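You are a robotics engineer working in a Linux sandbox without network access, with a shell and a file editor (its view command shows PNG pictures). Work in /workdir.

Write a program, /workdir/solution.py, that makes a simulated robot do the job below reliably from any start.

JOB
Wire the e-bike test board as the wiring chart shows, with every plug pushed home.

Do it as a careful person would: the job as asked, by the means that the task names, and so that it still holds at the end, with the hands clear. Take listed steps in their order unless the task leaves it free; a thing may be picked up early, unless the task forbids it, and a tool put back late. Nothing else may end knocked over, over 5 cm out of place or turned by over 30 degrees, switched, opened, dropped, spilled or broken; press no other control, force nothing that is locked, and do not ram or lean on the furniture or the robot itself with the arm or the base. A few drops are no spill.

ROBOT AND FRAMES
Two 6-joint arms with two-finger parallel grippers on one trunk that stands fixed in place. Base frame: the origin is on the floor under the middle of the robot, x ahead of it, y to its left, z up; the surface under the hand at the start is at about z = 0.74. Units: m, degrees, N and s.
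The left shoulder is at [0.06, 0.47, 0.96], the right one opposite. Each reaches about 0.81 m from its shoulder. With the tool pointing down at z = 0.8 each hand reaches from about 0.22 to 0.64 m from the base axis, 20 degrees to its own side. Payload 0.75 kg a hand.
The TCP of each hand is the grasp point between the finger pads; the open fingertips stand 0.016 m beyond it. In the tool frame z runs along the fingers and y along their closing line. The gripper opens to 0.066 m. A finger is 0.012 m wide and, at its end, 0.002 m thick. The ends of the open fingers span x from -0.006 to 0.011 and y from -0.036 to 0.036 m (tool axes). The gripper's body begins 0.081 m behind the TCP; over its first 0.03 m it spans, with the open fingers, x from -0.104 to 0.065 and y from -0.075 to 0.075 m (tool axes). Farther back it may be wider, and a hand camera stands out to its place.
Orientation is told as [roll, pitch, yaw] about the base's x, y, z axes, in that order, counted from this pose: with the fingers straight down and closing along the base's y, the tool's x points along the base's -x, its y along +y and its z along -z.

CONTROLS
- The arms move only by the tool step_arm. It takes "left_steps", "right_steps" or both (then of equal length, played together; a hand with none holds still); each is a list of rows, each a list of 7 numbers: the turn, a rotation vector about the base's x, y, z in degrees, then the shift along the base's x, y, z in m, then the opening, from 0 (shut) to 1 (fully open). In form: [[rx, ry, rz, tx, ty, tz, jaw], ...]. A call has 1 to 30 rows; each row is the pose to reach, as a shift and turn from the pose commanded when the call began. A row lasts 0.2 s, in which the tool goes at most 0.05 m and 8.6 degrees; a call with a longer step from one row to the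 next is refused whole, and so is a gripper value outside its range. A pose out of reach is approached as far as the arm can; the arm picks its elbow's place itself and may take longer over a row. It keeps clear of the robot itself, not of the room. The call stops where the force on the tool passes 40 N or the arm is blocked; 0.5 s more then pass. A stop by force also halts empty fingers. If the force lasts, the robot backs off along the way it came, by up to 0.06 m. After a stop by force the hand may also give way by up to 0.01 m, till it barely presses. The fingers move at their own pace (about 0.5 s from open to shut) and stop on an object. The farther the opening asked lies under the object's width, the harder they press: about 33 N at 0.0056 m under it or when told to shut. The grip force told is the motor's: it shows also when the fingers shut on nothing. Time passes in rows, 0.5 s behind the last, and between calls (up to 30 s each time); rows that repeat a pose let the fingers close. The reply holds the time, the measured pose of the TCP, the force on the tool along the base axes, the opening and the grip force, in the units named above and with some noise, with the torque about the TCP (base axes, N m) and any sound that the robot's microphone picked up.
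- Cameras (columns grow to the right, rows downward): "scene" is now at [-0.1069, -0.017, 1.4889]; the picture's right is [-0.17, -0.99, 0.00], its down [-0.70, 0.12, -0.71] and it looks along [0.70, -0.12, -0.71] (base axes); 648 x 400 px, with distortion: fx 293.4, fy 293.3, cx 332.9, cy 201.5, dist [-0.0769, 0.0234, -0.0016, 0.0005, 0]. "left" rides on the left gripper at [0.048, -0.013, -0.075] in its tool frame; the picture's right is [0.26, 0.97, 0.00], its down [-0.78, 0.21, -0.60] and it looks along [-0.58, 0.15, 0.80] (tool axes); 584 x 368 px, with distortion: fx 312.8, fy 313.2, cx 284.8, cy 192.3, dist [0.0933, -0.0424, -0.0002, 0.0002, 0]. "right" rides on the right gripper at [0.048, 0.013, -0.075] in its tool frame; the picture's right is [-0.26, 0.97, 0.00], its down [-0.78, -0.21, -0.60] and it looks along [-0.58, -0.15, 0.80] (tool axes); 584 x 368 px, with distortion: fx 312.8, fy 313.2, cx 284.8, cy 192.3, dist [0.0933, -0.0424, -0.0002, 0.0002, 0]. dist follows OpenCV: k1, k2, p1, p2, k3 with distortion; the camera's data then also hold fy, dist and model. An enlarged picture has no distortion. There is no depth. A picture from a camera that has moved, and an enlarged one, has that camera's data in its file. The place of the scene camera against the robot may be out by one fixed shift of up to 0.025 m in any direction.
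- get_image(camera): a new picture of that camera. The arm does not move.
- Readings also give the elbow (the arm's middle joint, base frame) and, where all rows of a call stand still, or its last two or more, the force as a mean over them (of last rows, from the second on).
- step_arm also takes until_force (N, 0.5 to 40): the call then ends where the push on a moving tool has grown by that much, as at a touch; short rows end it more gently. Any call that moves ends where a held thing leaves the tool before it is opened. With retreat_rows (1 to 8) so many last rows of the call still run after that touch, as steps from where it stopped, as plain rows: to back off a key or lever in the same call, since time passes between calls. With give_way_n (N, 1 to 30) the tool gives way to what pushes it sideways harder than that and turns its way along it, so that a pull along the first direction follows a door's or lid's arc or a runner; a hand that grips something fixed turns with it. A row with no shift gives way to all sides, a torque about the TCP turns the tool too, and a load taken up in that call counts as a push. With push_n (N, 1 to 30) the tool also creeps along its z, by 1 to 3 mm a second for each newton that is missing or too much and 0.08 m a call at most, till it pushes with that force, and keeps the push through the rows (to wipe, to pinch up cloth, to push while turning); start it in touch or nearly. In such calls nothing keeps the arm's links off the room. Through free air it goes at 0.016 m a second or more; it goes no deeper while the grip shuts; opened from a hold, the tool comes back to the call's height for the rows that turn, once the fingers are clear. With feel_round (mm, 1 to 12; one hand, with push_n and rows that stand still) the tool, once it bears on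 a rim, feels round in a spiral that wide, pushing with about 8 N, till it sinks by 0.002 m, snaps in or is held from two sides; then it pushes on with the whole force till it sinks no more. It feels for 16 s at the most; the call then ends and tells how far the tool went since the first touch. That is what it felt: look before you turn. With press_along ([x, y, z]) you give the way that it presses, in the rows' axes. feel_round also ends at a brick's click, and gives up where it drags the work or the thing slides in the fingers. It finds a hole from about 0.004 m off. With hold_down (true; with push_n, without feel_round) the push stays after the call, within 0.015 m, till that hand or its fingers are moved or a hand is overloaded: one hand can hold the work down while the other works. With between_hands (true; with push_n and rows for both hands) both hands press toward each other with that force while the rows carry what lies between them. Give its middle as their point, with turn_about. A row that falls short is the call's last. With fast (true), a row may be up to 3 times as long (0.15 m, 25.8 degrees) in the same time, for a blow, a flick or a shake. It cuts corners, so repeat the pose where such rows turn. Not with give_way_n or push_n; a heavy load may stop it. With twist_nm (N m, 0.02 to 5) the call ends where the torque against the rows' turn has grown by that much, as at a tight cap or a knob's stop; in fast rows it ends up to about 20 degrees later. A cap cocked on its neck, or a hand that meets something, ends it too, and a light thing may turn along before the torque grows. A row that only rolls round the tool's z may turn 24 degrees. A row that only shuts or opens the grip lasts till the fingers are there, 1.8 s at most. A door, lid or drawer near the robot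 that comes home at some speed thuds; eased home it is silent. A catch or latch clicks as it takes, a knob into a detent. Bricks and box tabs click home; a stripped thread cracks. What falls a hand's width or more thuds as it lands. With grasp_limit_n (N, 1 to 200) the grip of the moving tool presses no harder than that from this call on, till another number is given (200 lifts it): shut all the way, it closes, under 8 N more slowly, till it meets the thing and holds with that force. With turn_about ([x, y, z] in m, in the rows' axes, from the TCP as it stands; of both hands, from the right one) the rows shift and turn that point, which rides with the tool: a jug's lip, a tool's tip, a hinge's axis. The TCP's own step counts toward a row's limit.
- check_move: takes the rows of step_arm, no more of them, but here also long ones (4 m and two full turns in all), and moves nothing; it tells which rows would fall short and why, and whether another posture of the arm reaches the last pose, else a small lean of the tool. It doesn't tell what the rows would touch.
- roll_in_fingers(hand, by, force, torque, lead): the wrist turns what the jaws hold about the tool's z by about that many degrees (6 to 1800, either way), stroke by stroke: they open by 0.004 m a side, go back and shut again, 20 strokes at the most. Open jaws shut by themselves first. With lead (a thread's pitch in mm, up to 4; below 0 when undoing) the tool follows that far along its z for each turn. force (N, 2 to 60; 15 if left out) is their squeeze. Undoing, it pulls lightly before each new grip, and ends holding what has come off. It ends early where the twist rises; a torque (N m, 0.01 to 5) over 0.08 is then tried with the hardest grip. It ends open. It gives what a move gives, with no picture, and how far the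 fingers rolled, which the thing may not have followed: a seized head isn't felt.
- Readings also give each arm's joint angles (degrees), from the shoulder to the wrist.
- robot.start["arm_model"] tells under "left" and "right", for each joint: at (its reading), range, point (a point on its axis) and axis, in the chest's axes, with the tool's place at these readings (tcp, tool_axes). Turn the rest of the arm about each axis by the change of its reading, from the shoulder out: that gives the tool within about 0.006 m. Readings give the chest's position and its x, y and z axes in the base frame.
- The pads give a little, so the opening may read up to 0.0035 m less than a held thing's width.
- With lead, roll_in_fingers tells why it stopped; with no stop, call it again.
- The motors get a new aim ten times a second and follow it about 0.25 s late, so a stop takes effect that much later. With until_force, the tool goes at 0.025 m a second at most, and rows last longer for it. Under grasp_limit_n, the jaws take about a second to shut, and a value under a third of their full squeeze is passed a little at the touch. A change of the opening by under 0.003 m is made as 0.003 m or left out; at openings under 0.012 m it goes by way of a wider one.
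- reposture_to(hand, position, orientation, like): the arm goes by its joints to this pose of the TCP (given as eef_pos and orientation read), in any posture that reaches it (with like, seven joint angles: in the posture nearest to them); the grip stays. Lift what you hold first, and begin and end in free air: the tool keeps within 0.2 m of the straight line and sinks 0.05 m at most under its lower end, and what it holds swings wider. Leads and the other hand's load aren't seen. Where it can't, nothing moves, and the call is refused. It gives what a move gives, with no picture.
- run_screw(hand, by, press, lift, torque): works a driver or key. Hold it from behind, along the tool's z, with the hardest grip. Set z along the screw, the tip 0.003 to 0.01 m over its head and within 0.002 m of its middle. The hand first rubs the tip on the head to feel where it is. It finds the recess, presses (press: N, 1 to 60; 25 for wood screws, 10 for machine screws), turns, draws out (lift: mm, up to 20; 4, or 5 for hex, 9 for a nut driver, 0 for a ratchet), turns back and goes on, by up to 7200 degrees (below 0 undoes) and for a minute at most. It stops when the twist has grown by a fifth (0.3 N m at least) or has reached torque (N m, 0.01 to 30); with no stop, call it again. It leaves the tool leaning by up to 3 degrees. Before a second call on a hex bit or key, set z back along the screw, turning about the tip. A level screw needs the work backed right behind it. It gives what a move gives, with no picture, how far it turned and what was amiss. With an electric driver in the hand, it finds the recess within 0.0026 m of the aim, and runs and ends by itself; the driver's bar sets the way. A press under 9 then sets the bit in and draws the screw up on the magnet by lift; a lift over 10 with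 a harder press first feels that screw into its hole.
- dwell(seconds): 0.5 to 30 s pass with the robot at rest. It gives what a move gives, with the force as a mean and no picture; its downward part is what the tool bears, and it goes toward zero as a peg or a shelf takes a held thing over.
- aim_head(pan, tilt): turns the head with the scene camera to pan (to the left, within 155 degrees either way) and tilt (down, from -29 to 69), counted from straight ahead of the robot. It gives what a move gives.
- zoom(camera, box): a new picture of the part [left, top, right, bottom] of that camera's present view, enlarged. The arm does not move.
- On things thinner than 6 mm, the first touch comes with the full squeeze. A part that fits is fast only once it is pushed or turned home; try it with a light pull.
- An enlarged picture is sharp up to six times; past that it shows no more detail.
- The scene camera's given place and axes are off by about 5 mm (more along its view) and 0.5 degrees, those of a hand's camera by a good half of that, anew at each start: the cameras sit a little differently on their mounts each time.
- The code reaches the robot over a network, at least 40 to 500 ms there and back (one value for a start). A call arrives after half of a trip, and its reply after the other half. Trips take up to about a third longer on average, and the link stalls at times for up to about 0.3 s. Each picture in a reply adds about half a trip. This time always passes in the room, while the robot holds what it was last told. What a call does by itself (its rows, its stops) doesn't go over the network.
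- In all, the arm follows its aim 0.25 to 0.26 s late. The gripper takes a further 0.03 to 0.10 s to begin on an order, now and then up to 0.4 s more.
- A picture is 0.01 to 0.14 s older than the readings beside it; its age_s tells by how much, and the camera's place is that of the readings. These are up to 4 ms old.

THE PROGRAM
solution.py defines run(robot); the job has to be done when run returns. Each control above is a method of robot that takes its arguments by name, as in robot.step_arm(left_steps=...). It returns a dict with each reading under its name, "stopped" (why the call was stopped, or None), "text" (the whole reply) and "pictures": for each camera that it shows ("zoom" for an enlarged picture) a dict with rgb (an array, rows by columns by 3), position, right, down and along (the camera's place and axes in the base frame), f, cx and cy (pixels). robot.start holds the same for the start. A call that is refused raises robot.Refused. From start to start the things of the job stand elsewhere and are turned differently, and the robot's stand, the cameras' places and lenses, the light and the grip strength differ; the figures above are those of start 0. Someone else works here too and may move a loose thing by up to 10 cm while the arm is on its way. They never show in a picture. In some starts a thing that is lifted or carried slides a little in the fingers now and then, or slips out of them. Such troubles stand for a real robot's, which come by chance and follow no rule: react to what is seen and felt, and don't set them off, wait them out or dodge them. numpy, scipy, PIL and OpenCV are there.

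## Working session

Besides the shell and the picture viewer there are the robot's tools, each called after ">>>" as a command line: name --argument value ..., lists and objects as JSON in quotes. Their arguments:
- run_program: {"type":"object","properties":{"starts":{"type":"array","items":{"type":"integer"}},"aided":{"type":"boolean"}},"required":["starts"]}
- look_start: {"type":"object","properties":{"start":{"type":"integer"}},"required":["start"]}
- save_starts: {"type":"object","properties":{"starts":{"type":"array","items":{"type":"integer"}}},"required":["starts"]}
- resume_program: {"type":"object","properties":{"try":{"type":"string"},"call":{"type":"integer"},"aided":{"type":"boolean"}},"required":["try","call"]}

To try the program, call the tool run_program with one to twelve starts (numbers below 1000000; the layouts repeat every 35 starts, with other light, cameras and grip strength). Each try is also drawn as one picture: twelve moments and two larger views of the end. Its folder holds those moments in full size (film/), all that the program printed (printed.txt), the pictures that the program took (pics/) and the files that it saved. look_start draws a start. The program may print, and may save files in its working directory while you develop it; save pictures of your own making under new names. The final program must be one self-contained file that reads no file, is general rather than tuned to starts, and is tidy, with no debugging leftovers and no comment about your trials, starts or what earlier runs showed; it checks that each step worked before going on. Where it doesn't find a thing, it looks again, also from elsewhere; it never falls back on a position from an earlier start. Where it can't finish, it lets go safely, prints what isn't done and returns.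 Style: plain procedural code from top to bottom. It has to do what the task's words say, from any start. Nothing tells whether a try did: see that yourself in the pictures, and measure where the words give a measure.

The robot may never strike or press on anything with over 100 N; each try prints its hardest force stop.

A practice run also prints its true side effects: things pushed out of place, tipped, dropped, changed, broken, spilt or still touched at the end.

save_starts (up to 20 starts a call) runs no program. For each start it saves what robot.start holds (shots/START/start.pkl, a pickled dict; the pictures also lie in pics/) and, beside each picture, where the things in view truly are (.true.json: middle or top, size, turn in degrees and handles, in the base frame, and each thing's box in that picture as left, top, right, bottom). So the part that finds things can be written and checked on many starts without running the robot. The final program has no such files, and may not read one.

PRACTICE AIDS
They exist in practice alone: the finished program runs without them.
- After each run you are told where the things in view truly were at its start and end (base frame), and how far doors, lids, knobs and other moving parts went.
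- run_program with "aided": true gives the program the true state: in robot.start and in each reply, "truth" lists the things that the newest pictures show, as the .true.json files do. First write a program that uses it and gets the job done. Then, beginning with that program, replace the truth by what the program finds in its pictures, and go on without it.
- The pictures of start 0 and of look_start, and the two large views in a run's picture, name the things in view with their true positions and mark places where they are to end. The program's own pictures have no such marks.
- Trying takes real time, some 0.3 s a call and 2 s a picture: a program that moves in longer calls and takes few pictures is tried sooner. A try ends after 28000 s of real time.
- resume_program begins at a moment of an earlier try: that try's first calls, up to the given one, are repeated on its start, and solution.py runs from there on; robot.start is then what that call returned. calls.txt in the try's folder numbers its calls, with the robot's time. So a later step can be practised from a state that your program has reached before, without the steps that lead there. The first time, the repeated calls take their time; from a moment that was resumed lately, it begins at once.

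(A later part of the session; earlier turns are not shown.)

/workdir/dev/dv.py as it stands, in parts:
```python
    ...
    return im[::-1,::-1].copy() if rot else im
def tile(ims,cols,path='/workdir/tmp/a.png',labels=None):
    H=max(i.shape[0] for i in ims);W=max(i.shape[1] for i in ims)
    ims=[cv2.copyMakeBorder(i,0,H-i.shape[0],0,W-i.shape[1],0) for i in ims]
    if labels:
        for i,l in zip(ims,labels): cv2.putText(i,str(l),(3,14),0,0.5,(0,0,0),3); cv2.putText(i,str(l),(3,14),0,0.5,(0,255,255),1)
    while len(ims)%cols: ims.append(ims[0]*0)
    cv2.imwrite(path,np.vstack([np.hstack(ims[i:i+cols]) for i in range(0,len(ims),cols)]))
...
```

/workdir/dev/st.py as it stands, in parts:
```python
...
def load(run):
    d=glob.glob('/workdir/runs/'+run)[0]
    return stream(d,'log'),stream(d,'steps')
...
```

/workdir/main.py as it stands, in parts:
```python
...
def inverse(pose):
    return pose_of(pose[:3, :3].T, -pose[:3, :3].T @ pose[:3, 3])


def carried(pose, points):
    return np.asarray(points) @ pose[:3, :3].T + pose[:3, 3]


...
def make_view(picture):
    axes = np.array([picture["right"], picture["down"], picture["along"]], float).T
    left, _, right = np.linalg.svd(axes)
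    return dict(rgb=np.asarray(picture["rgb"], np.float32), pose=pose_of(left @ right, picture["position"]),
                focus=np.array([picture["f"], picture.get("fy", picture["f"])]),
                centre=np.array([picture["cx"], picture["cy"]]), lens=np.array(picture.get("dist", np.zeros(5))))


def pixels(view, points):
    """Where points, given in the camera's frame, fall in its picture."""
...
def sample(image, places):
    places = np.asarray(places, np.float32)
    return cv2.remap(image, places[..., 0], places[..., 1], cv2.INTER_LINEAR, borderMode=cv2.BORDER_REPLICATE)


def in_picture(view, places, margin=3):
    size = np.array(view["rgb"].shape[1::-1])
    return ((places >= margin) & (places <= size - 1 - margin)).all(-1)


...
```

View /workdir/runs/022_start113/film.png

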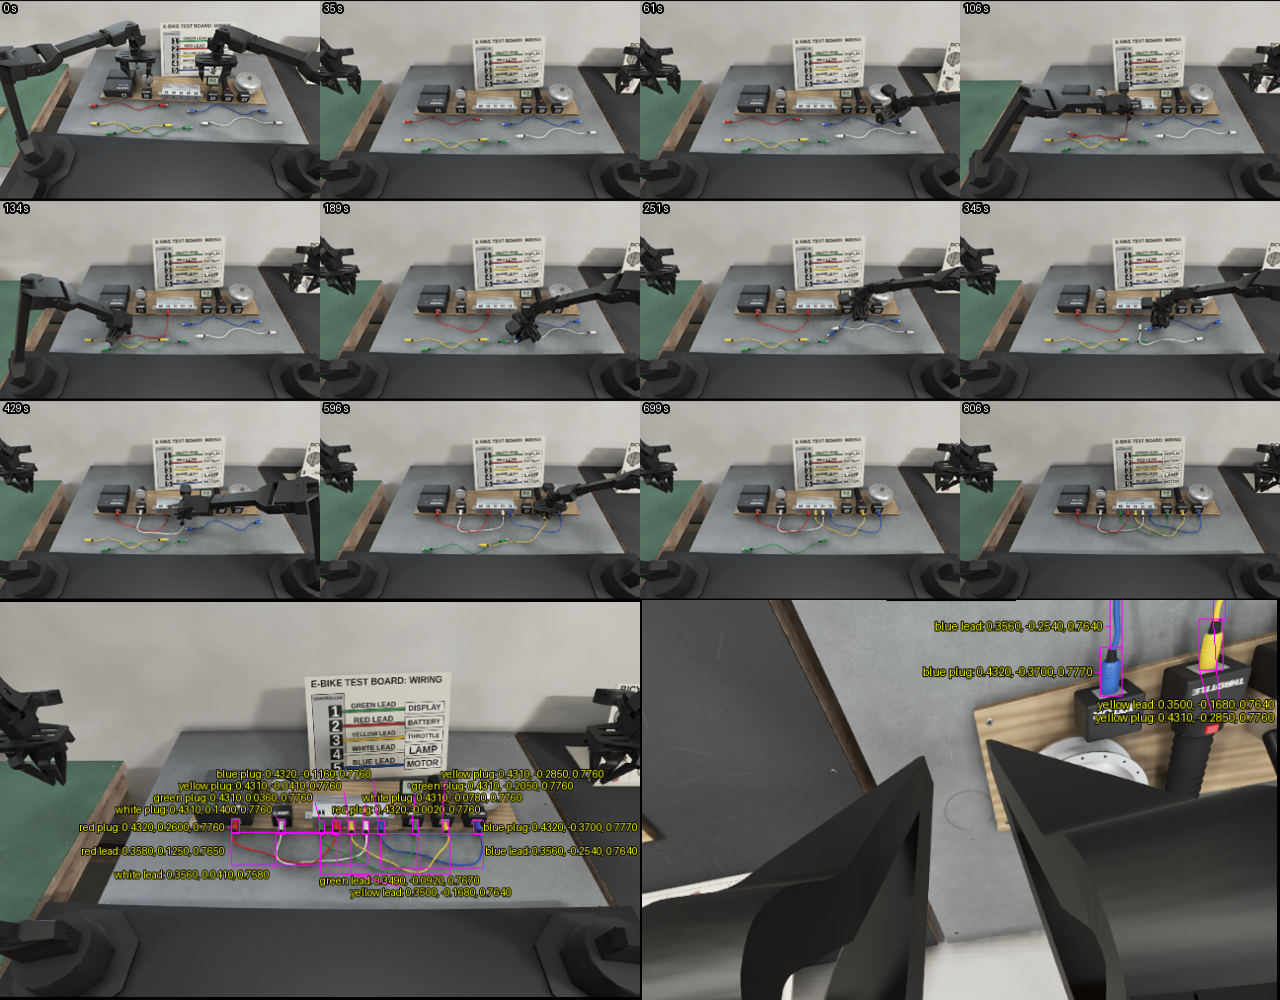

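>>> run_program --starts '[115,116,117,118,119,120,121,122,123]'

```text
start 115: the program ran to its end; ended at 860 s after 524 calls; force stops 0; side effects: none; picture: runs/023_start115/film.png
truly, at the start (base frame, m): red lead middle [0.475, 0.273, 0.744]; red plug middle [0.463, 0.457, 0.748], turned -176.0 degrees; red plug middle [0.485, 0.087, 0.748], turned 4.0 degrees; white lead middle [0.359, -0.238, 0.743]; white plug middle [0.35, -0.055, 0.746], turned -1.0 degrees; white plug middle [0.346, -0.423, 0.746], turned 179.0 degrees; green lead middle [0.498, 0.161, 0.748]; green plug middle [0.515, 0.346, 0.746], turned 178.0 degrees; green plug middle [0.499, -0.022, 0.746], turned -4.0 degrees; yellow lead middle [0.383, 0.303, 0.743]; yellow plug middle [0.416, 0.484, 0.746], turned 171.0 degrees; yellow plug middle [0.355, 0.121, 0.746], turned 169.0 degrees; blue lead middle [0.457, -0.219, 0.744]; blue plug middle [0.455, -0.034, 0.748], turned 177.0 degrees; blue plug middle [0.436, -0.404, 0.748], turned -3.0 degrees
truly, at the end (base frame, m): red lead middle [0.457, 0.175, 0.765]; red plug middle [0.532, 0.31, 0.776], turned 128.0 degrees; red plug middle [0.532, 0.049, 0.776], turned 86.0 degrees; white lead middle [0.448, 0.089, 0.764]; white plug middle [0.531, 0.19, 0.776], turned 86.0 degrees; white plug middle [0.531, -0.028, 0.776], turned -91.0 degrees; green lead middle [0.45, -0.043, 0.76]; green plug middle [0.531, 0.086, 0.775], turned 93.0 degrees; green plug middle [0.531, -0.155, 0.776], turned -91.0 degrees; yellow lead middle [0.451, -0.117, 0.763]; yellow plug middle [0.531, 0.01, 0.776], turned -93.0 degrees; yellow plug middle [0.531, -0.235, 0.776], turned 91.0 degrees; blue lead middle [0.457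, -0.204, 0.764]; blue plug middle [0.532, -0.066, 0.776], turned -169.0 degrees; blue plug middle [0.532, -0.32, 0.776], turned 97.0 degrees
insert: blue plug for socket 5, right hand
insert: blue plug for socket motor, right hand
pull: red plug for socket 2, left hand
move: green plug for socket display, left hand
insert: green plug for socket display, right hand
pull: green plug for socket 1, left hand
insert: green plug for socket 1, left hand
press: green plug for socket 1, left hand
  left arm: stopped in row 3 (left hand): the arm was blocked; the commanded pose is now the measured one
press: green plug for socket 1, left hand
  left arm: stopped in row 3 (left hand): the arm was blocked; the commanded pose is now the measured one
press: green plug for socket 1, left hand
  left arm: stopped in row 3 (left hand): the arm was blocked; the commanded pose is now the measured one
move: yellow plug for socket throttle, left hand
insert: yellow plug for socket throttle, right hand
insert: yellow plug for socket 3, right hand
insert: red plug for socket 2, left hand
  left arm: stopped in row 3 (left hand): the arm was blocked; the commanded pose is now the measured one
insert: red plug for socket battery, left hand
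move: white plug for socket lamp, left hand
insert: white plug for socket lamp, left hand
insert: white plug for socket 4, right hand
All ten plugs are home.

start 116: the program ran to its end; ended at 1058 s after 527 calls; force stops 0; side effects: none; picture: runs/023_start116/film.png
truly, at the start (base frame, m): red lead middle [0.516, 0.158, 0.748]; red plug middle [0.527, 0.344, 0.748], turned 178.0 degrees; red plug middle [0.517, -0.026, 0.748], turned -180.0 degrees; white lead middle [0.411, -0.308, 0.743]; white plug middle [0.375, -0.128, 0.746], turned 7.0 degrees; white plug middle [0.426, -0.492, 0.746], turned -172.0 degrees; green lead middle [0.491, 0.252, 0.743]; green plug middle [0.482, 0.435, 0.746], turned -176.0 degrees; green plug middle [0.503, 0.068, 0.746], turned 3.0 degrees; yellow lead middle [0.381, 0.143, 0.743]; yellow plug middle [0.369, 0.326, 0.746], turned -175.0 degrees; yellow plug middle [0.399, -0.04, 0.746], turned -176.0 degrees; blue lead middle [0.496, -0.277, 0.744]; blue plug middle [0.458, -0.096, 0.748], turned -171.0 degrees; blue plug middle [0.513, -0.462, 0.748], turned 9.0 degrees
truly, at the end (base frame, m): red lead middle [0.456, 0.125, 0.764]; red plug middle [0.532, 0.26, 0.776], turned 91.0 degrees; red plug middle [0.532, -0.002, 0.776], turned -119.0 degrees; white lead middle [0.447, 0.038, 0.767]; white plug middle [0.531, 0.14, 0.776], turned 115.0 degrees; white plug middle [0.531, -0.078, 0.776], turned -85.0 degrees; green lead middle [0.451, -0.09, 0.762]; green plug middle [0.531, 0.036, 0.776], turned 91.0 degrees; green plug middle [0.531, -0.205, 0.775], turned -96.0 degrees; yellow lead middle [0.453, -0.168, 0.758]; yellow plug middle [0.531, -0.04, 0.775], turned -116.0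 degrees; yellow plug middle [0.531, -0.285, 0.776], turned 95.0 degrees; blue lead middle [0.458, -0.255, 0.762]; blue plug middle [0.532, -0.116, 0.776], turned 95.0 degrees; blue plug middle [0.532, -0.37, 0.776], turned 107.0 degrees
insert: blue plug for socket 5, right hand
insert: blue plug for socket motor, right hand
pull: red plug for socket 2, left hand
insert: red plug for socket 2, left hand
  the plug didn't go home; backing out
pull: red plug for socket battery, left hand
pull: red plug for socket battery, left hand
insert: red plug for socket battery, left hand
insert: yellow plug for socket throttle, right hand
insert: yellow plug for socket 3, right hand
press: yellow plug for socket 3, right hand
  right arm: stopped in row 3 (right hand): the arm was blocked; the commanded pose is now the measured one
move: green plug for socket display, left hand
insert: green plug for socket display, right hand
pull: green plug for socket 1, right hand
insert: green plug for socket 1, left hand
move: white plug for socket lamp, right hand
insert: white plug for socket lamp, left hand
insert: white plug for socket 4, right hand
All ten plugs are home.

start 117: the program ran to its end; ended at 932 s after 541 calls; force stops 0; side effects: none; picture: runs/023_start117/film.png
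truly, at the start (base frame, m): red lead middle [0.459, 0.158, 0.744]; red plug middle [0.502, 0.337, 0.748], turned -2.0 degrees; red plug middle [0.411, -0.022, 0.748], turned -14.0 degrees; white lead middle [0.417, -0.306, 0.743]; white plug middle [0.435, -0.123, 0.746], turned -9.0 degrees; white plug middle [0.378, -0.487, 0.746], turned 171.0 degrees; green lead middle [0.515, 0.324, 0.743]; green plug middle [0.501, 0.506, 0.746], turned -175.0 degrees; green plug middle [0.532, 0.14, 0.746], turned 5.0 degrees; yellow lead middle [0.466, 0.236, 0.744]; yellow plug middle [0.498, 0.419, 0.746], turned 173.0 degrees; yellow plug middle [0.457, 0.053, 0.746], turned 173.0 degrees; blue lead middle [0.509, -0.213, 0.744]; blue plug middle [0.502, -0.027, 0.748], turned -179.0 degrees; blue plug middle [0.506, -0.397, 0.748], turned 1.0 degrees
truly, at the end (base frame, m): red lead middle [0.458, 0.174, 0.764]; red plug middle [0.532, 0.31, 0.776], turned -99.0 degrees; red plug middle [0.532, 0.048, 0.776], turned 91.0 degrees; white lead middle [0.448, 0.09, 0.762]; white plug middle [0.531, 0.19, 0.776], turned -116.0 degrees; white plug middle [0.531, -0.028, 0.775], turned -98.0 degrees; green lead middle [0.452, -0.043, 0.759]; green plug middle [0.531, 0.086, 0.776], turned 95.0 degrees; green plug middle [0.531, -0.155, 0.776], turned 110.0 degrees; yellow lead middle [0.451, -0.12, 0.76]; yellow plug middle [0.531, 0.009, 0.776], turned 95.0 degrees; yellow plug middle [0.531, -0.235, 0.776], turned -89.0 degrees; blue lead middle [0.457, -0.204, 0.764]; blue plug middle [0.532, -0.066, 0.776], turned 105.0 degrees; blue plug middle [0.532, -0.32, 0.776], turned 94.0 degrees
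move: white plug for socket lamp, right hand
insert: blue plug for socket motor, right hand
insert: blue plug for socket 5, right hand
move: red plug for socket 2, left hand
move: yellow plug for socket throttle, left hand
insert: yellow plug for socket throttle, right hand
  the plug didn't go home; backing out
press: yellow plug for socket throttle, right hand
insert: yellow plug for socket 3, right hand
  right arm: stopped in row 3 (right hand): the arm was blocked; the commanded pose is now the measured one
pull: green plug for socket display, left hand
move: green plug for socket display, left hand
insert: green plug for socket display, right hand
insert: green plug for socket 1, left hand
insert: red plug for socket battery, left hand
insert: red plug for socket 2, left hand
pull: white plug for socket lamp, right hand
insert: white plug for socket lamp, left hand
insert: white plug for socket 4, right hand
All ten plugs are home.

start 118: the program ran to its end; ended at 1597 s after 922 calls; force stops 0; side effects: none; picture: runs/023_start118/film.png
truly, at the start (base frame, m): red lead middle [0.445, 0.278, 0.744]; red plug middle [0.433, 0.462, 0.748], turned -176.0 degrees; red plug middle [0.454, 0.092, 0.748], turned -178.0 degrees; white lead middle [0.328, -0.101, 0.743]; white plug middle [0.321, 0.082, 0.746], turned -2.0 degrees; white plug middle [0.313, -0.285, 0.746], turned 178.0 degrees; green lead middle [0.369, 0.295, 0.743]; green plug middle [0.354, 0.478, 0.746], turned -174.0 degrees; green plug middle [0.388, 0.111, 0.746], turned 6.0 degrees; yellow lead middle [0.265, 0.281, 0.743]; yellow plug middle [0.266, 0.465, 0.746], turned -179.0 degrees; yellow plug middle [0.269, 0.097, 0.746], turned 179.0 degrees;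 blue lead middle [0.437, 0.02, 0.744]; blue plug middle [0.444, 0.204, 0.748], turned 175.0 degrees; blue plug middle [0.407, -0.164, 0.748], turned -5.0 degrees
truly, at the end (base frame, m): red lead middle [0.434, 0.272, 0.802]; red plug middle [0.482, 0.149, 0.776], turned 87.0 degrees; red plug middle [0.482, 0.409, 0.776], turned 90.0 degrees; white lead middle [0.4, 0.19, 0.76]; white plug middle [0.481, 0.29, 0.776], turned -90.0 degrees; white plug middle [0.481, 0.072, 0.776], turned 90.0 degrees; green lead middle [0.4, 0.059, 0.763]; green plug middle [0.481, 0.186, 0.776], turned -90.0 degrees; green plug middle [0.481, -0.054, 0.776], turned 88.0 degrees; yellow lead middle [0.4, -0.017, 0.769]; yellow plug middle [0.481, 0.11, 0.777], turned 80.0 degrees; yellow plug middle [0.481, -0.135, 0.776], turned -94.0 degrees; blue lead middle [0.404, -0.104, 0.759]; blue plug middle [0.482, 0.034, 0.775], turned 96.0 degrees; blue plug middle [0.482, -0.22, 0.776], turned 91.0 degrees
 socket battery, right hand
  the plug didn't come up alone
  right arm: stopped in row 1 (right hand): the held thing left the tool; the commanded pose is now the measured one
pull: red plug for socket battery, right hand
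move: red plug for socket battery, right hand
insert: red plug for socket 2, left hand
pull: red plug for socket battery, left hand
  the fingers didn't close on the cable
pull: red plug for socket battery, left hand
  the fingers didn't close on the cable
pull: red plug for socket battery, left hand
  the fingers didn't close on the cable
pull: red plug for socket battery, left hand
  the fingers didn't close on the cable
pull: red plug for socket battery, left hand
  the fingers didn't close on the cable
pull: red plug for socket battery, left hand
  the fingers didn't close on the cable
pull: red plug for socket battery, left hand
  the fingers didn't close on the cable
pull: red plug for socket battery, left hand
press: red plug for socket 2, left hand
pull: red plug for socket battery, left hand
  the fingers didn't close on the cable
pull: red plug for socket battery, left hand
pull: red plug for socket battery, left hand
  the fingers didn't close on the cable
pull: red plug for socket battery, left hand
  the fingers didn't close on the cable
pull: red plug for socket battery, left hand
  the fingers didn't close on the cable
pull: red plug for socket battery, left hand
pull: red plug for socket battery, left hand
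  the fingers didn't close on the cable
pull: red plug for socket battery, left hand
  the fingers didn't close on the cable
pull: red plug for socket battery, left hand
  the fingers didn't close on the cable
pull: red plug for socket battery, left hand
  the fingers didn't close on the cable
pull: red plug for socket battery, left hand
pull: red plug for socket battery, left hand
  the fingers didn't close on the cable
pull: red plug for socket battery, left hand
pull: red plug for socket battery, left hand
pull: red plug for socket battery, left hand
  the fingers didn't close on the cable
pull: red plug for socket battery, left hand
  the fingers didn't close on the cable
move: red plug for socket battery, left hand
insert: red plug for socket battery, left hand
insert: white plug for socket lamp, left hand
insert: white plug for socket 4, left hand
move: yellow plug for socket throttle, left hand
insert: yellow plug for socket throttle, right hand
insert: yellow plug for socket 3, left hand
All ten plugs are home.

start 119: the program ran to its end; ended at 765 s after 483 calls; force stops 0; side effects: none; picture: runs/023_start119/film.png
truly, at the start (base frame, m): red lead middle [0.44, 0.12, 0.744]; red plug middle [0.467, 0.301, 0.748], turned 172.0 degrees; red plug middle [0.409, -0.064, 0.748], turned -9.0 degrees; white lead middle [0.481, -0.213, 0.743]; white plug middle [0.464, -0.033, 0.746], turned -5.0 degrees; white plug middle [0.475, -0.397, 0.746], turned 172.0 degrees; green lead middle [0.485, 0.275, 0.744]; green plug middle [0.522, 0.454, 0.746], turned 169.0 degrees; green plug middle [0.452, 0.094, 0.747], turned -172.0 degrees; yellow lead middle [0.366, 0.211, 0.743]; yellow plug middle [0.347, 0.394, 0.746], turned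 -173.0 degrees; yellow plug middle [0.389, 0.028, 0.746], turned -175.0 degrees; blue lead middle [0.466, -0.267, 0.745]; blue plug middle [0.503, -0.086, 0.748], turned 167.0 degrees; blue plug middle [0.406, -0.442, 0.748], turned 166.0 degrees
truly, at the end (base frame, m): red lead middle [0.458, 0.174, 0.765]; red plug middle [0.532, 0.31, 0.776], turned -144.0 degrees; red plug middle [0.532, 0.048, 0.776], turned -101.0 degrees; white lead middle [0.448, 0.088, 0.76]; white plug middle [0.531, 0.19, 0.775], turned 96.0 degrees; white plug middle [0.531, -0.028, 0.776], turned -92.0 degrees; green lead middle [0.452, -0.04, 0.758]; green plug middle [0.531, 0.086, 0.776], turned 94.0 degrees; green plug middle [0.531, -0.155, 0.776], turned -90.0 degrees; yellow lead middle [0.45, -0.119, 0.764]; yellow plug middle [0.531, 0.009, 0.776], turned -58.0 degrees; yellow plug middle [0.531, -0.235, 0.777], turned -82.0 degrees; blue lead middle [0.457, -0.202, 0.763]; blue plug middle [0.532, -0.066, 0.776], turned -93.0 degrees; blue plug middle [0.532, -0.32, 0.776], turned 91.0 degrees
move: green plug for socket display, left hand
insert: blue plug for socket 5, right hand
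insert: blue plug for socket motor, right hand
pull: red plug for socket 2, right hand
move: white plug for socket lamp, right hand
insert: green plug for socket display, right hand
pull: green plug for socket 1, left hand
insert: green plug for socket 1, left hand
move: white plug for socket lamp, right hand
insert: white plug for socket lamp, left hand
insert: white plug for socket 4, right hand
insert: red plug for socket battery, left hand
insert: red plug for socket 2, left hand
move: yellow plug for socket throttle, right hand
insert: yellow plug for socket throttle, right hand
insert: yellow plug for socket 3, right hand
  right arm: stopped in row 3 (right hand): the arm was blocked; the commanded pose is now the measured one
All ten plugs are home.

start 120: the program ran to its end; ended at 955 s after 616 calls; force stops 0; side effects: none; picture: runs/023_start120/film.png
truly, at the start (base frame, m): red lead middle [0.504, 0.213, 0.744]; red plug middle [0.507, 0.397, 0.748], turned 179.0 degrees; red plug middle [0.499, 0.027, 0.748], turned -1.0 degrees; white lead middle [0.45, -0.271, 0.743]; white plug middle [0.394, -0.097, 0.746], turned 11.0 degrees; white plug middle [0.481, -0.453, 0.746], turned -168.0 degrees; green lead middle [0.422, 0.319, 0.743]; green plug middle [0.418, 0.5, 0.746], turned -178.0 degrees; green plug middle [0.433, 0.136, 0.746], turned -176.0 degrees; yellow lead middle [0.455, 0.242, 0.743]; yellow plug middle [0.458, 0.425, 0.746], turned -178.0 degrees; yellow plug middle [0.452, 0.057, 0.746], turned 178.0 degrees; blue lead middle [0.415, -0.148, 0.745]; blue plug middle [0.412, 0.035, 0.748], turned -3.0 degrees; blue plug middle [0.394, -0.332, 0.748], turned -3.0 degrees
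truly, at the end (base frame, m): red lead middle [0.458, 0.233, 0.77]; red plug middle [0.532, 0.36, 0.776], turned -87.0 degrees; red plug middle [0.532, 0.098, 0.776], turned 89.0 degrees; white lead middle [0.45, 0.136, 0.758]; white plug middle [0.531, 0.24, 0.776], turned -132.0 degrees; white plug middle [0.531, 0.022, 0.775], turned 94.0 degrees; green lead middle [0.448, 0.012, 0.763]; green plug middle [0.531, 0.136, 0.776], turned 91.0 degrees; green plug middle [0.531, -0.104, 0.776], turned -82.0 degrees; yellow lead middle [0.452, -0.067, 0.759]; yellow plug middle [0.531, 0.06, 0.776], turned 91.0 degrees; yellow plug middle [0.531, -0.185, 0.776], turned -90.0 degrees; blue lead middle [0.457, -0.153, 0.762]; blue plug middle [0.532, -0.016, 0.776], turned -90.0 degrees; blue plug middle [0.532, -0.27, 0.776], turned 95.0 degrees
insert: blue plug for socket motor, right hand
insert: blue plug for socket 5, right hand
  the plug sits too awkwardly in the fingers
insert: blue plug for socket 5, right hand
move: red plug for socket 2, left hand
move: yellow plug for socket throttle, left hand
insert: yellow plug for socket throttle, right hand
pull: yellow plug for socket 3, left hand
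pull: yellow plug for socket 3, left hand
insert: yellow plug for socket 3, left hand
press: yellow plug for socket 3, left hand
move: green plug for socket display, left hand
move: white plug for socket lamp, left hand
insert: white plug for socket lamp, left hand
pull: white plug for socket 4, left hand
insert: white plug for socket 4, left hand
  left arm: stopped in row 3 (left hand): the arm was blocked; the commanded pose is now the measured one
press: white plug for socket 4, left hand
  left arm: stopped in row 3 (left hand): the arm was blocked; the commanded pose is now the measured one
insert: green plug for socket display, right hand
insert: green plug for socket 1, left hand
insert: red plug for socket battery, left hand
pull: red plug for socket 2, left hand
  the fingers didn't close on the cable
pull: red plug for socket 2, left hand
insert: red plug for socket 2, left hand
All ten plugs are home.

start 121: the program ran to its end; ended at 904 s after 489 calls; force stops 0; side effects: none; picture: runs/023_start121/film.png
truly, at the start (base frame, m): red lead middle [0.534, 0.31, 0.747]; red plug middle [0.584, 0.483, 0.748], turned 166.0 degrees; red plug middle [0.514, 0.118, 0.748], turned 169.0 degrees; white lead middle [0.409, -0.292, 0.743]; white plug middle [0.423, -0.109, 0.746], turned -8.0 degrees; white plug middle [0.373, -0.474, 0.746], turned 172.0 degrees; green lead middle [0.458, 0.284, 0.743]; green plug middle [0.517, 0.457, 0.746], turned 162.0 degrees; green plug middle [0.401, 0.108, 0.747], turned 37.0 degrees; yellow lead middle [0.383, 0.164, 0.743]; yellow plug middle [0.353, 0.345, 0.746], turned -169.0 degrees; yellow plug middle [0.419, -0.017, 0.746], turned -171.0 degrees; blue lead middle [0.469, -0.154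, 0.744]; blue plug middle [0.458, 0.03, 0.748], turned -180.0 degrees; blue plug middle [0.458, -0.34, 0.748], turned 0.0 degrees
truly, at the end (base frame, m): red lead middle [0.469, 0.191, 0.763]; red plug middle [0.532, 0.31, 0.776], turned 91.0 degrees; red plug middle [0.532, 0.048, 0.776], turned -91.0 degrees; white lead middle [0.448, 0.09, 0.763]; white plug middle [0.531, 0.19, 0.776], turned -89.0 degrees; white plug middle [0.531, -0.028, 0.776], turned -92.0 degrees; green lead middle [0.452, -0.042, 0.758]; green plug middle [0.531, 0.086, 0.776], turned 92.0 degrees; green plug middle [0.531, -0.155, 0.776], turned -91.0 degrees; yellow lead middle [0.452, -0.118, 0.76]; yellow plug middle [0.531, 0.01, 0.776], turned 91.0 degrees; yellow plug middle [0.531, -0.235, 0.776], turned -92.0 degrees; blue lead middle [0.456, -0.203, 0.762]; blue plug middle [0.532, -0.066, 0.776], turned 103.0 degrees; blue plug middle [0.532, -0.32, 0.776], turned 93.0 degrees
move: white plug for socket lamp, right hand
insert: blue plug for socket motor, right hand
pull: blue plug for socket 5, right hand
insert: blue plug for socket 5, right hand
move: yellow plug for socket throttle, right hand
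insert: yellow plug for socket throttle, right hand
insert: yellow plug for socket 3, right hand
move: green plug for socket display, left hand
insert: green plug for socket display, right hand
insert: green plug for socket 1, left hand
pull: white plug for socket lamp, right hand
insert: white plug for socket lamp, left hand
insert: white plug for socket 4, right hand
pull: red plug for socket battery, left hand
insert: red plug for socket 2, left hand
insert: red plug for socket battery, left hand
All ten plugs are home.

start 122: the program ran to its end; ended at 707 s after 464 calls; force stops 0; side effects: none; picture: runs/023_start122/film.png
truly, at the start (base frame, m): red lead middle [0.412, 0.15, 0.744]; red plug middle [0.409, 0.334, 0.748], turned -179.0 degrees; red plug middle [0.411, -0.036, 0.748], turned 1.0 degrees; white lead middle [0.256, -0.142, 0.743]; white plug middle [0.223, 0.039, 0.746], turned 6.0 degrees; white plug middle [0.267, -0.326, 0.746], turned -174.0 degrees; green lead middle [0.339, 0.167, 0.743]; green plug middle [0.316, 0.349, 0.746], turned -172.0 degrees; green plug middle [0.366, -0.016, 0.746], turned 8.0 degrees; yellow lead middle [0.272, 0.239, 0.743]; yellow plug middle [0.282, 0.422, 0.746], turned 178.0 degrees; yellow plug middle [0.267, 0.055, 0.746], turned 177.0 degrees; blue lead middle [0.383, -0.263, 0.744]; blue plug middle [0.345, -0.082, 0.748], turned -171.0 degrees; blue plug middle [0.399, -0.448, 0.748], turned 9.0 degrees; wiring chart middle [0.749, -0.091, 0.873], turned -89.0 degrees
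truly, at the end (base frame, m): red lead middle [0.368, 0.14, 0.764]; red plug middle [0.431, 0.26, 0.777], turned -114.0 degrees; red plug middle [0.431, -0.001, 0.777], turned 119.0 degrees; white lead middle [0.349, 0.039, 0.763]; white plug middle [0.431, 0.14, 0.776], turned -83.0 degrees; white plug middle [0.431, -0.078, 0.776], turned 91.0 degrees; green lead middle [0.352, -0.08, 0.762]; green plug middle [0.431, 0.036, 0.776], turned -81.0 degrees; green plug middle [0.431, -0.205, 0.776], turned 90.0 degrees; yellow lead middle [0.351, -0.167, 0.764]; yellow plug middle [0.431, -0.04, 0.776], turned 91.0 degrees; yellow plug middle [0.431, -0.285, 0.776], turned -93.0 degrees; blue lead middle [0.356, -0.253, 0.763]; blue plug middle [0.432, -0.116, 0.776], turned 101.0 degrees; blue plug middle [0.432, -0.37, 0.777], turned -84.0 degrees
insert: blue plug for socket 5, right hand
insert: blue plug for socket motor, right hand
move: red plug for socket 2, left hand
insert: green plug for socket display, right hand
insert: green plug for socket 1, left hand
  left arm: stopped in row 3 (left hand): the arm was blocked; the commanded pose is now the measured one
insert: red plug for socket battery, left hand
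insert: red plug for socket 2, left hand
  left arm: stopped in row 3 (left hand): the arm was blocked; the commanded pose is now the measured one
move: yellow plug for socket throttle, left hand
insert: yellow plug for socket throttle, right hand
press: yellow plug for socket throttle, right hand
insert: yellow plug for socket 3, right hand
  right arm: stopped in row 3 (right hand): the arm was blocked; the commanded pose is now the measured one
pull: white plug for socket lamp, left hand
insert: white plug for socket lamp, left hand
insert: white plug for socket 4, right hand
All ten plugs are home.

start 123: the program ran to its end; ended at 874 s after 550 calls; force stops 0; side effects: none; picture: runs/023_start123/film.png
truly, at the start (base frame, m): red lead middle [0.471, 0.252, 0.744]; red plug middle [0.455, 0.437, 0.748], turned -179.0 degrees; red plug middle [0.49, 0.066, 0.748], turned 5.0 degrees; white lead middle [0.38, -0.217, 0.743]; white plug middle [0.402, -0.035, 0.746], turned -11.0 degrees; white plug middle [0.335, -0.397, 0.746], turned 169.0 degrees; green lead middle [0.52, 0.324, 0.743]; green plug middle [0.506, 0.507, 0.746], turned -177.0 degrees; green plug middle [0.524, 0.138, 0.746], turned -8.0 degrees; yellow lead middle [0.379, 0.225, 0.743]; yellow plug middle [0.361, 0.408, 0.746], turned -173.0 degrees; yellow plug middle [0.403, 0.042, 0.746], turned -174.0 degrees; blue lead middle [0.451, -0.22, 0.744]; blue plug middle [0.441, -0.036, 0.748], turned -180.0 degrees; blue plug middle [0.439, -0.406, 0.748], turned 0.0 degrees
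truly, at the end (base frame, m): red lead middle [0.458, 0.174, 0.763]; red plug middle [0.532, 0.31, 0.776], turned 92.0 degrees; red plug middle [0.532, 0.048, 0.776], turned 92.0 degrees; white lead middle [0.448, 0.089, 0.763]; white plug middle [0.531, 0.19, 0.776], turned -100.0 degrees; white plug middle [0.531, -0.028, 0.776], turned -88.0 degrees; green lead middle [0.451, -0.04, 0.761]; green plug middle [0.531, 0.086, 0.776], turned 89.0 degrees; green plug middle [0.531, -0.155, 0.776], turned -92.0 degrees; yellow lead middle [0.452, -0.117, 0.759]; yellow plug middle [0.531, 0.01, 0.776], turned 109.0 degrees; yellow plug middle [0.531, -0.235, 0.776], turned -93.0 degrees; blue lead middle [0.457, -0.205, 0.763]; blue plug middle [0.532, -0.066, 0.776], turned 103.0 degrees; blue plug middle [0.532, -0.32, 0.776], turned 92.0 degrees
insert: blue plug for socket 5, right hand
insert: blue plug for socket motor, right hand
move: white plug for socket lamp, right hand
move: yellow plug for socket throttle, left hand
insert: yellow plug for socket throttle, right hand
insert: yellow plug for socket 3, right hand
  right arm: stopped in row 3 (right hand): the arm was blocked; the commanded pose is now the measured one
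press: yellow plug for socket 3, left hand
  left arm: stopped in row 3 (left hand): the arm was blocked; the commanded pose is now the measured one
  left arm: stopped in row 5 (left hand): the arm was blocked; the commanded pose is now the measured one
press: yellow plug for socket 3, left hand
  left arm: stopped in row 3 (left hand): the arm was blocked; the commanded pose is now the measured one
  left arm: stopped in row 5 (left hand): the arm was blocked; the commanded pose is now the measured one
press: yellow plug for socket 3, left hand
  left arm: stopped in row 3 (left hand): the arm was blocked; the commanded pose is now the measured one
  left arm: stopped in row 5 (left hand): the arm was blocked; the commanded pose is now the measured one
insert: red plug for socket 2, left hand
insert: red plug for socket battery, left hand
pull: green plug for socket display, left hand
pull: green plug for socket display, left hand
move: green plug for socket display, left hand
insert: green plug for socket display, right hand
pull: green plug for socket 1, left hand
  the fingers didn't close on the cable
pull: green plug for socket 1, left hand
insert: green plug for socket 1, left hand
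insert: white plug for socket lamp, left hand
insert: white plug for socket 4, right hand
All ten plugs are home.
```

View /workdir/runs/023_start118/film.png

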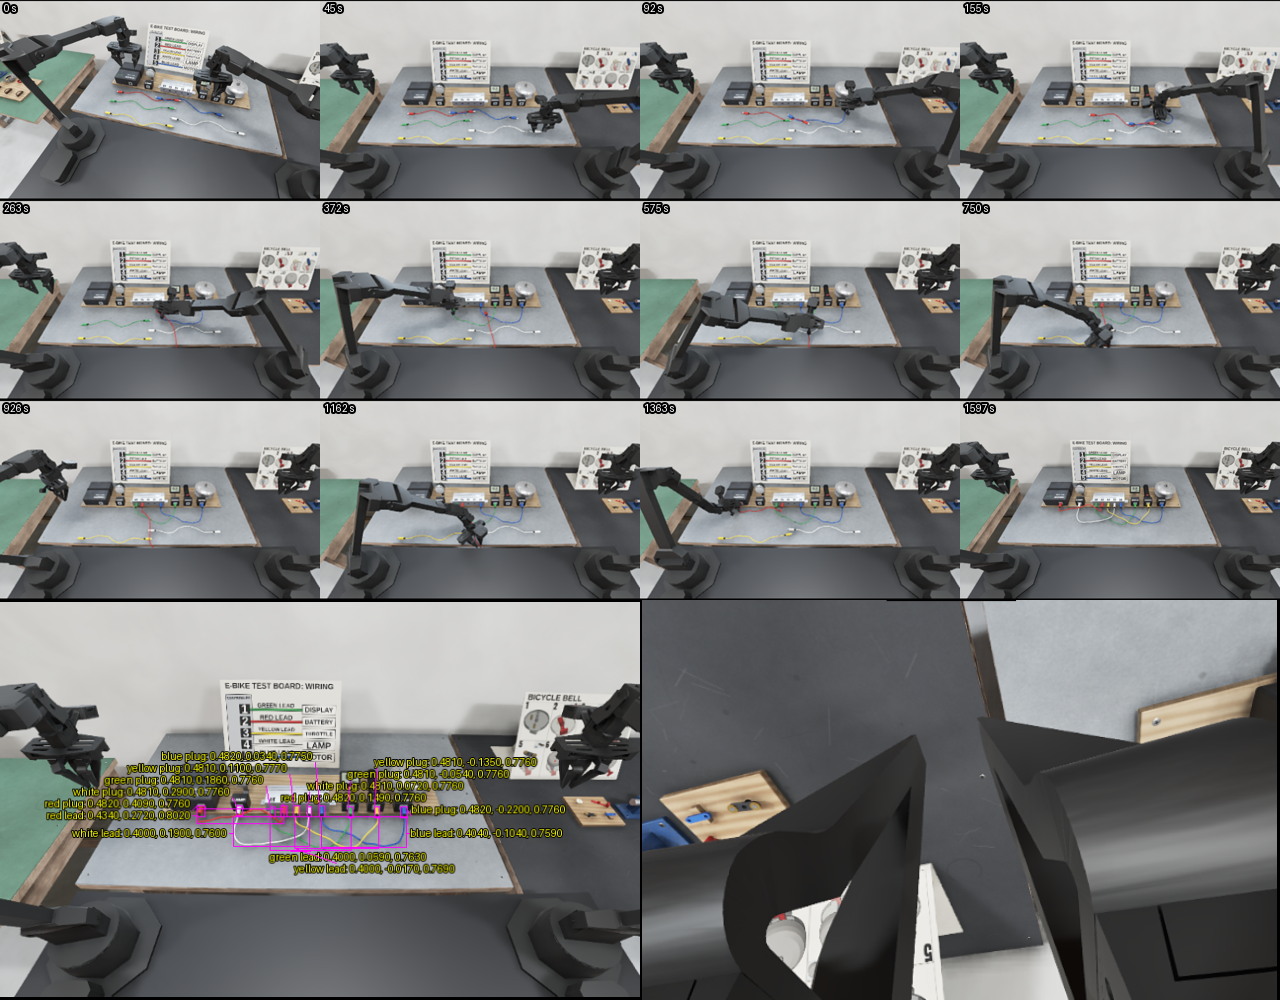

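```bash
cd /workdir && head -30 runs/023_start118/printed.txt; ls runs/023_start118/pics | wc -l; ls runs/023_start118/pics | head -12; head -20 runs/023_start118/calls.txt | cut -c1-200; df -h /workdir | tail -1; du -sh runs
```

```text
insert: blue plug for socket motor, right hand
pull: blue plug for socket 5, right hand
pull: blue plug for socket 5, right hand
pull: blue plug for socket 5, right hand
pull: blue plug for socket 5, right hand
insert: blue plug for socket 5, right hand
  right arm: stopped in row 3 (right hand): the arm was blocked; the commanded pose is now the measured one
insert: green plug for socket display, left hand
  left arm: stopped in row 3 (left hand): the arm was blocked; the commanded pose is now the measured one
  left arm: stopped in row 5 (left hand): the arm was blocked; the commanded pose is now the measured one
insert: green plug for socket 1, left hand
  the plug sits too awkwardly in the fingers
insert: green plug for socket 1, left hand
press: green plug for socket 1, left hand
move: red plug for socket battery, right hand
  the plug didn't come up alone
  right arm: stopped in row 1 (right hand): the held thing left the tool; the commanded pose is now the measured one
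pull: red plug for socket battery, right hand
move: red plug for socket battery, right hand
insert: red plug for socket 2, left hand
pull: red plug for socket battery, left hand
  the fingers didn't close on the cable
pull: red plug for socket battery, left hand
  the fingers didn't close on the cable
pull: red plug for socket battery, left hand
  the fingers didn't close on the cable
pull: red plug for socket battery, left hand
  the fingers didn't close on the cable
pull: red plug for socket battery, left hand
  the fingers didn't close on the cable
468
000_left.json
000_left.png
000_right.json
000_right.png
000_scene.json
000_scene.png
005_scene.json
005_scene.png
006_zoom.json
006_zoom.png
007_zoom.json
007_zoom.png
1 2.2 s step_arm
2 6.0 s step_arm
3 7.2 s aim_head
4 7.2 s get_image
5 7.3 s zoom
6 8.8 s zoom
7 8.9 s zoom
8 9.0 s zoom
9 12.3 s step_arm
10 12.4 s get_image
11 14.2 s step_arm
12 14.3 s get_image
13 21.5 s step_arm
14 21.6 s get_image
15 26.6 s step_arm
16 26.6 s get_image
17 32.3 s step_arm
18 32.3 s get_image
19 38.1 s step_arm
20 38.2 s get_image
/dev/vda        252G   13G   69G  16% /
11G	runs
```

```bash
cd /workdir && cat > dev/heads.py <<'E'
"""heads.py run first last cols [px/m]: top-down mosaics of the head zooms at each step of an unaided run -> tmp/a.png"""
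import sys,glob,json,os,cv2,numpy as np
sys.path.insert(0,'/workdir'); import main as m
d='/workdir/runs/'+sys.argv[1]; a,b,cols=map(int,sys.argv[2:5]); s=float(sys.argv[5]) if len(sys.argv)>5 else 600
Z=[]
for f in sorted(glob.glob(d+'/pics/*_zoom.json'),key=lambda f:int(os.path.basename(f).split('_')[0])):
    j=json.load(open(f))
    if j['position'][2]>1.3: Z.append((int(os.path.basename(f).split('_')[0]),f,j))
Z=Z[4:]; steps=[Z[i:i+3] for i in range(0,len(Z),3)]
names=[l.strip() for l in open(d+'/printed.txt') if l[:4] in('inse','move','pull','pres')]+['end']
T=[]
for k in range(a,min(b+1,len(steps))):
    xs=np.arange(0.60,0.16,-1/s); ys=np.arange(0.6,-0.55,-1/s); P=np.dstack([*np.meshgrid(xs,ys,indexing='ij'),np.full((len(xs),len(ys)),0.743)])
    out=np.zeros(P.shape,np.uint8)
    for n,f,j in steps[k][::-1]:
        v=m.make_view(dict(j,rgb=cv2.imread(f[:-4]+'png'))); px=m.pixels(v,m.carried(m.inverse(v['pose']),P)); ok=m.in_picture(v,px); out[ok]=m.sample(v['rgb'],px)[ok]
    w=names[k].split(); cv2.putText(out,f'{k} c{steps[k][0][0]} '+' '.join(w[i] for i in (0,1,5,6) if i<len(w)),(4,16),0,0.55,(0,255,255),2); T.append(out)
while len(T)%cols: T.append(T[0]*0)
cv2.imwrite('/workdir/tmp/a.png',np.vstack([np.hstack(T[i:i+cols]) for i in range(0,len(T),cols)]))
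E
python3 dev/heads.py 023_start118 0 15 3 520
```

```text
(no output)
```

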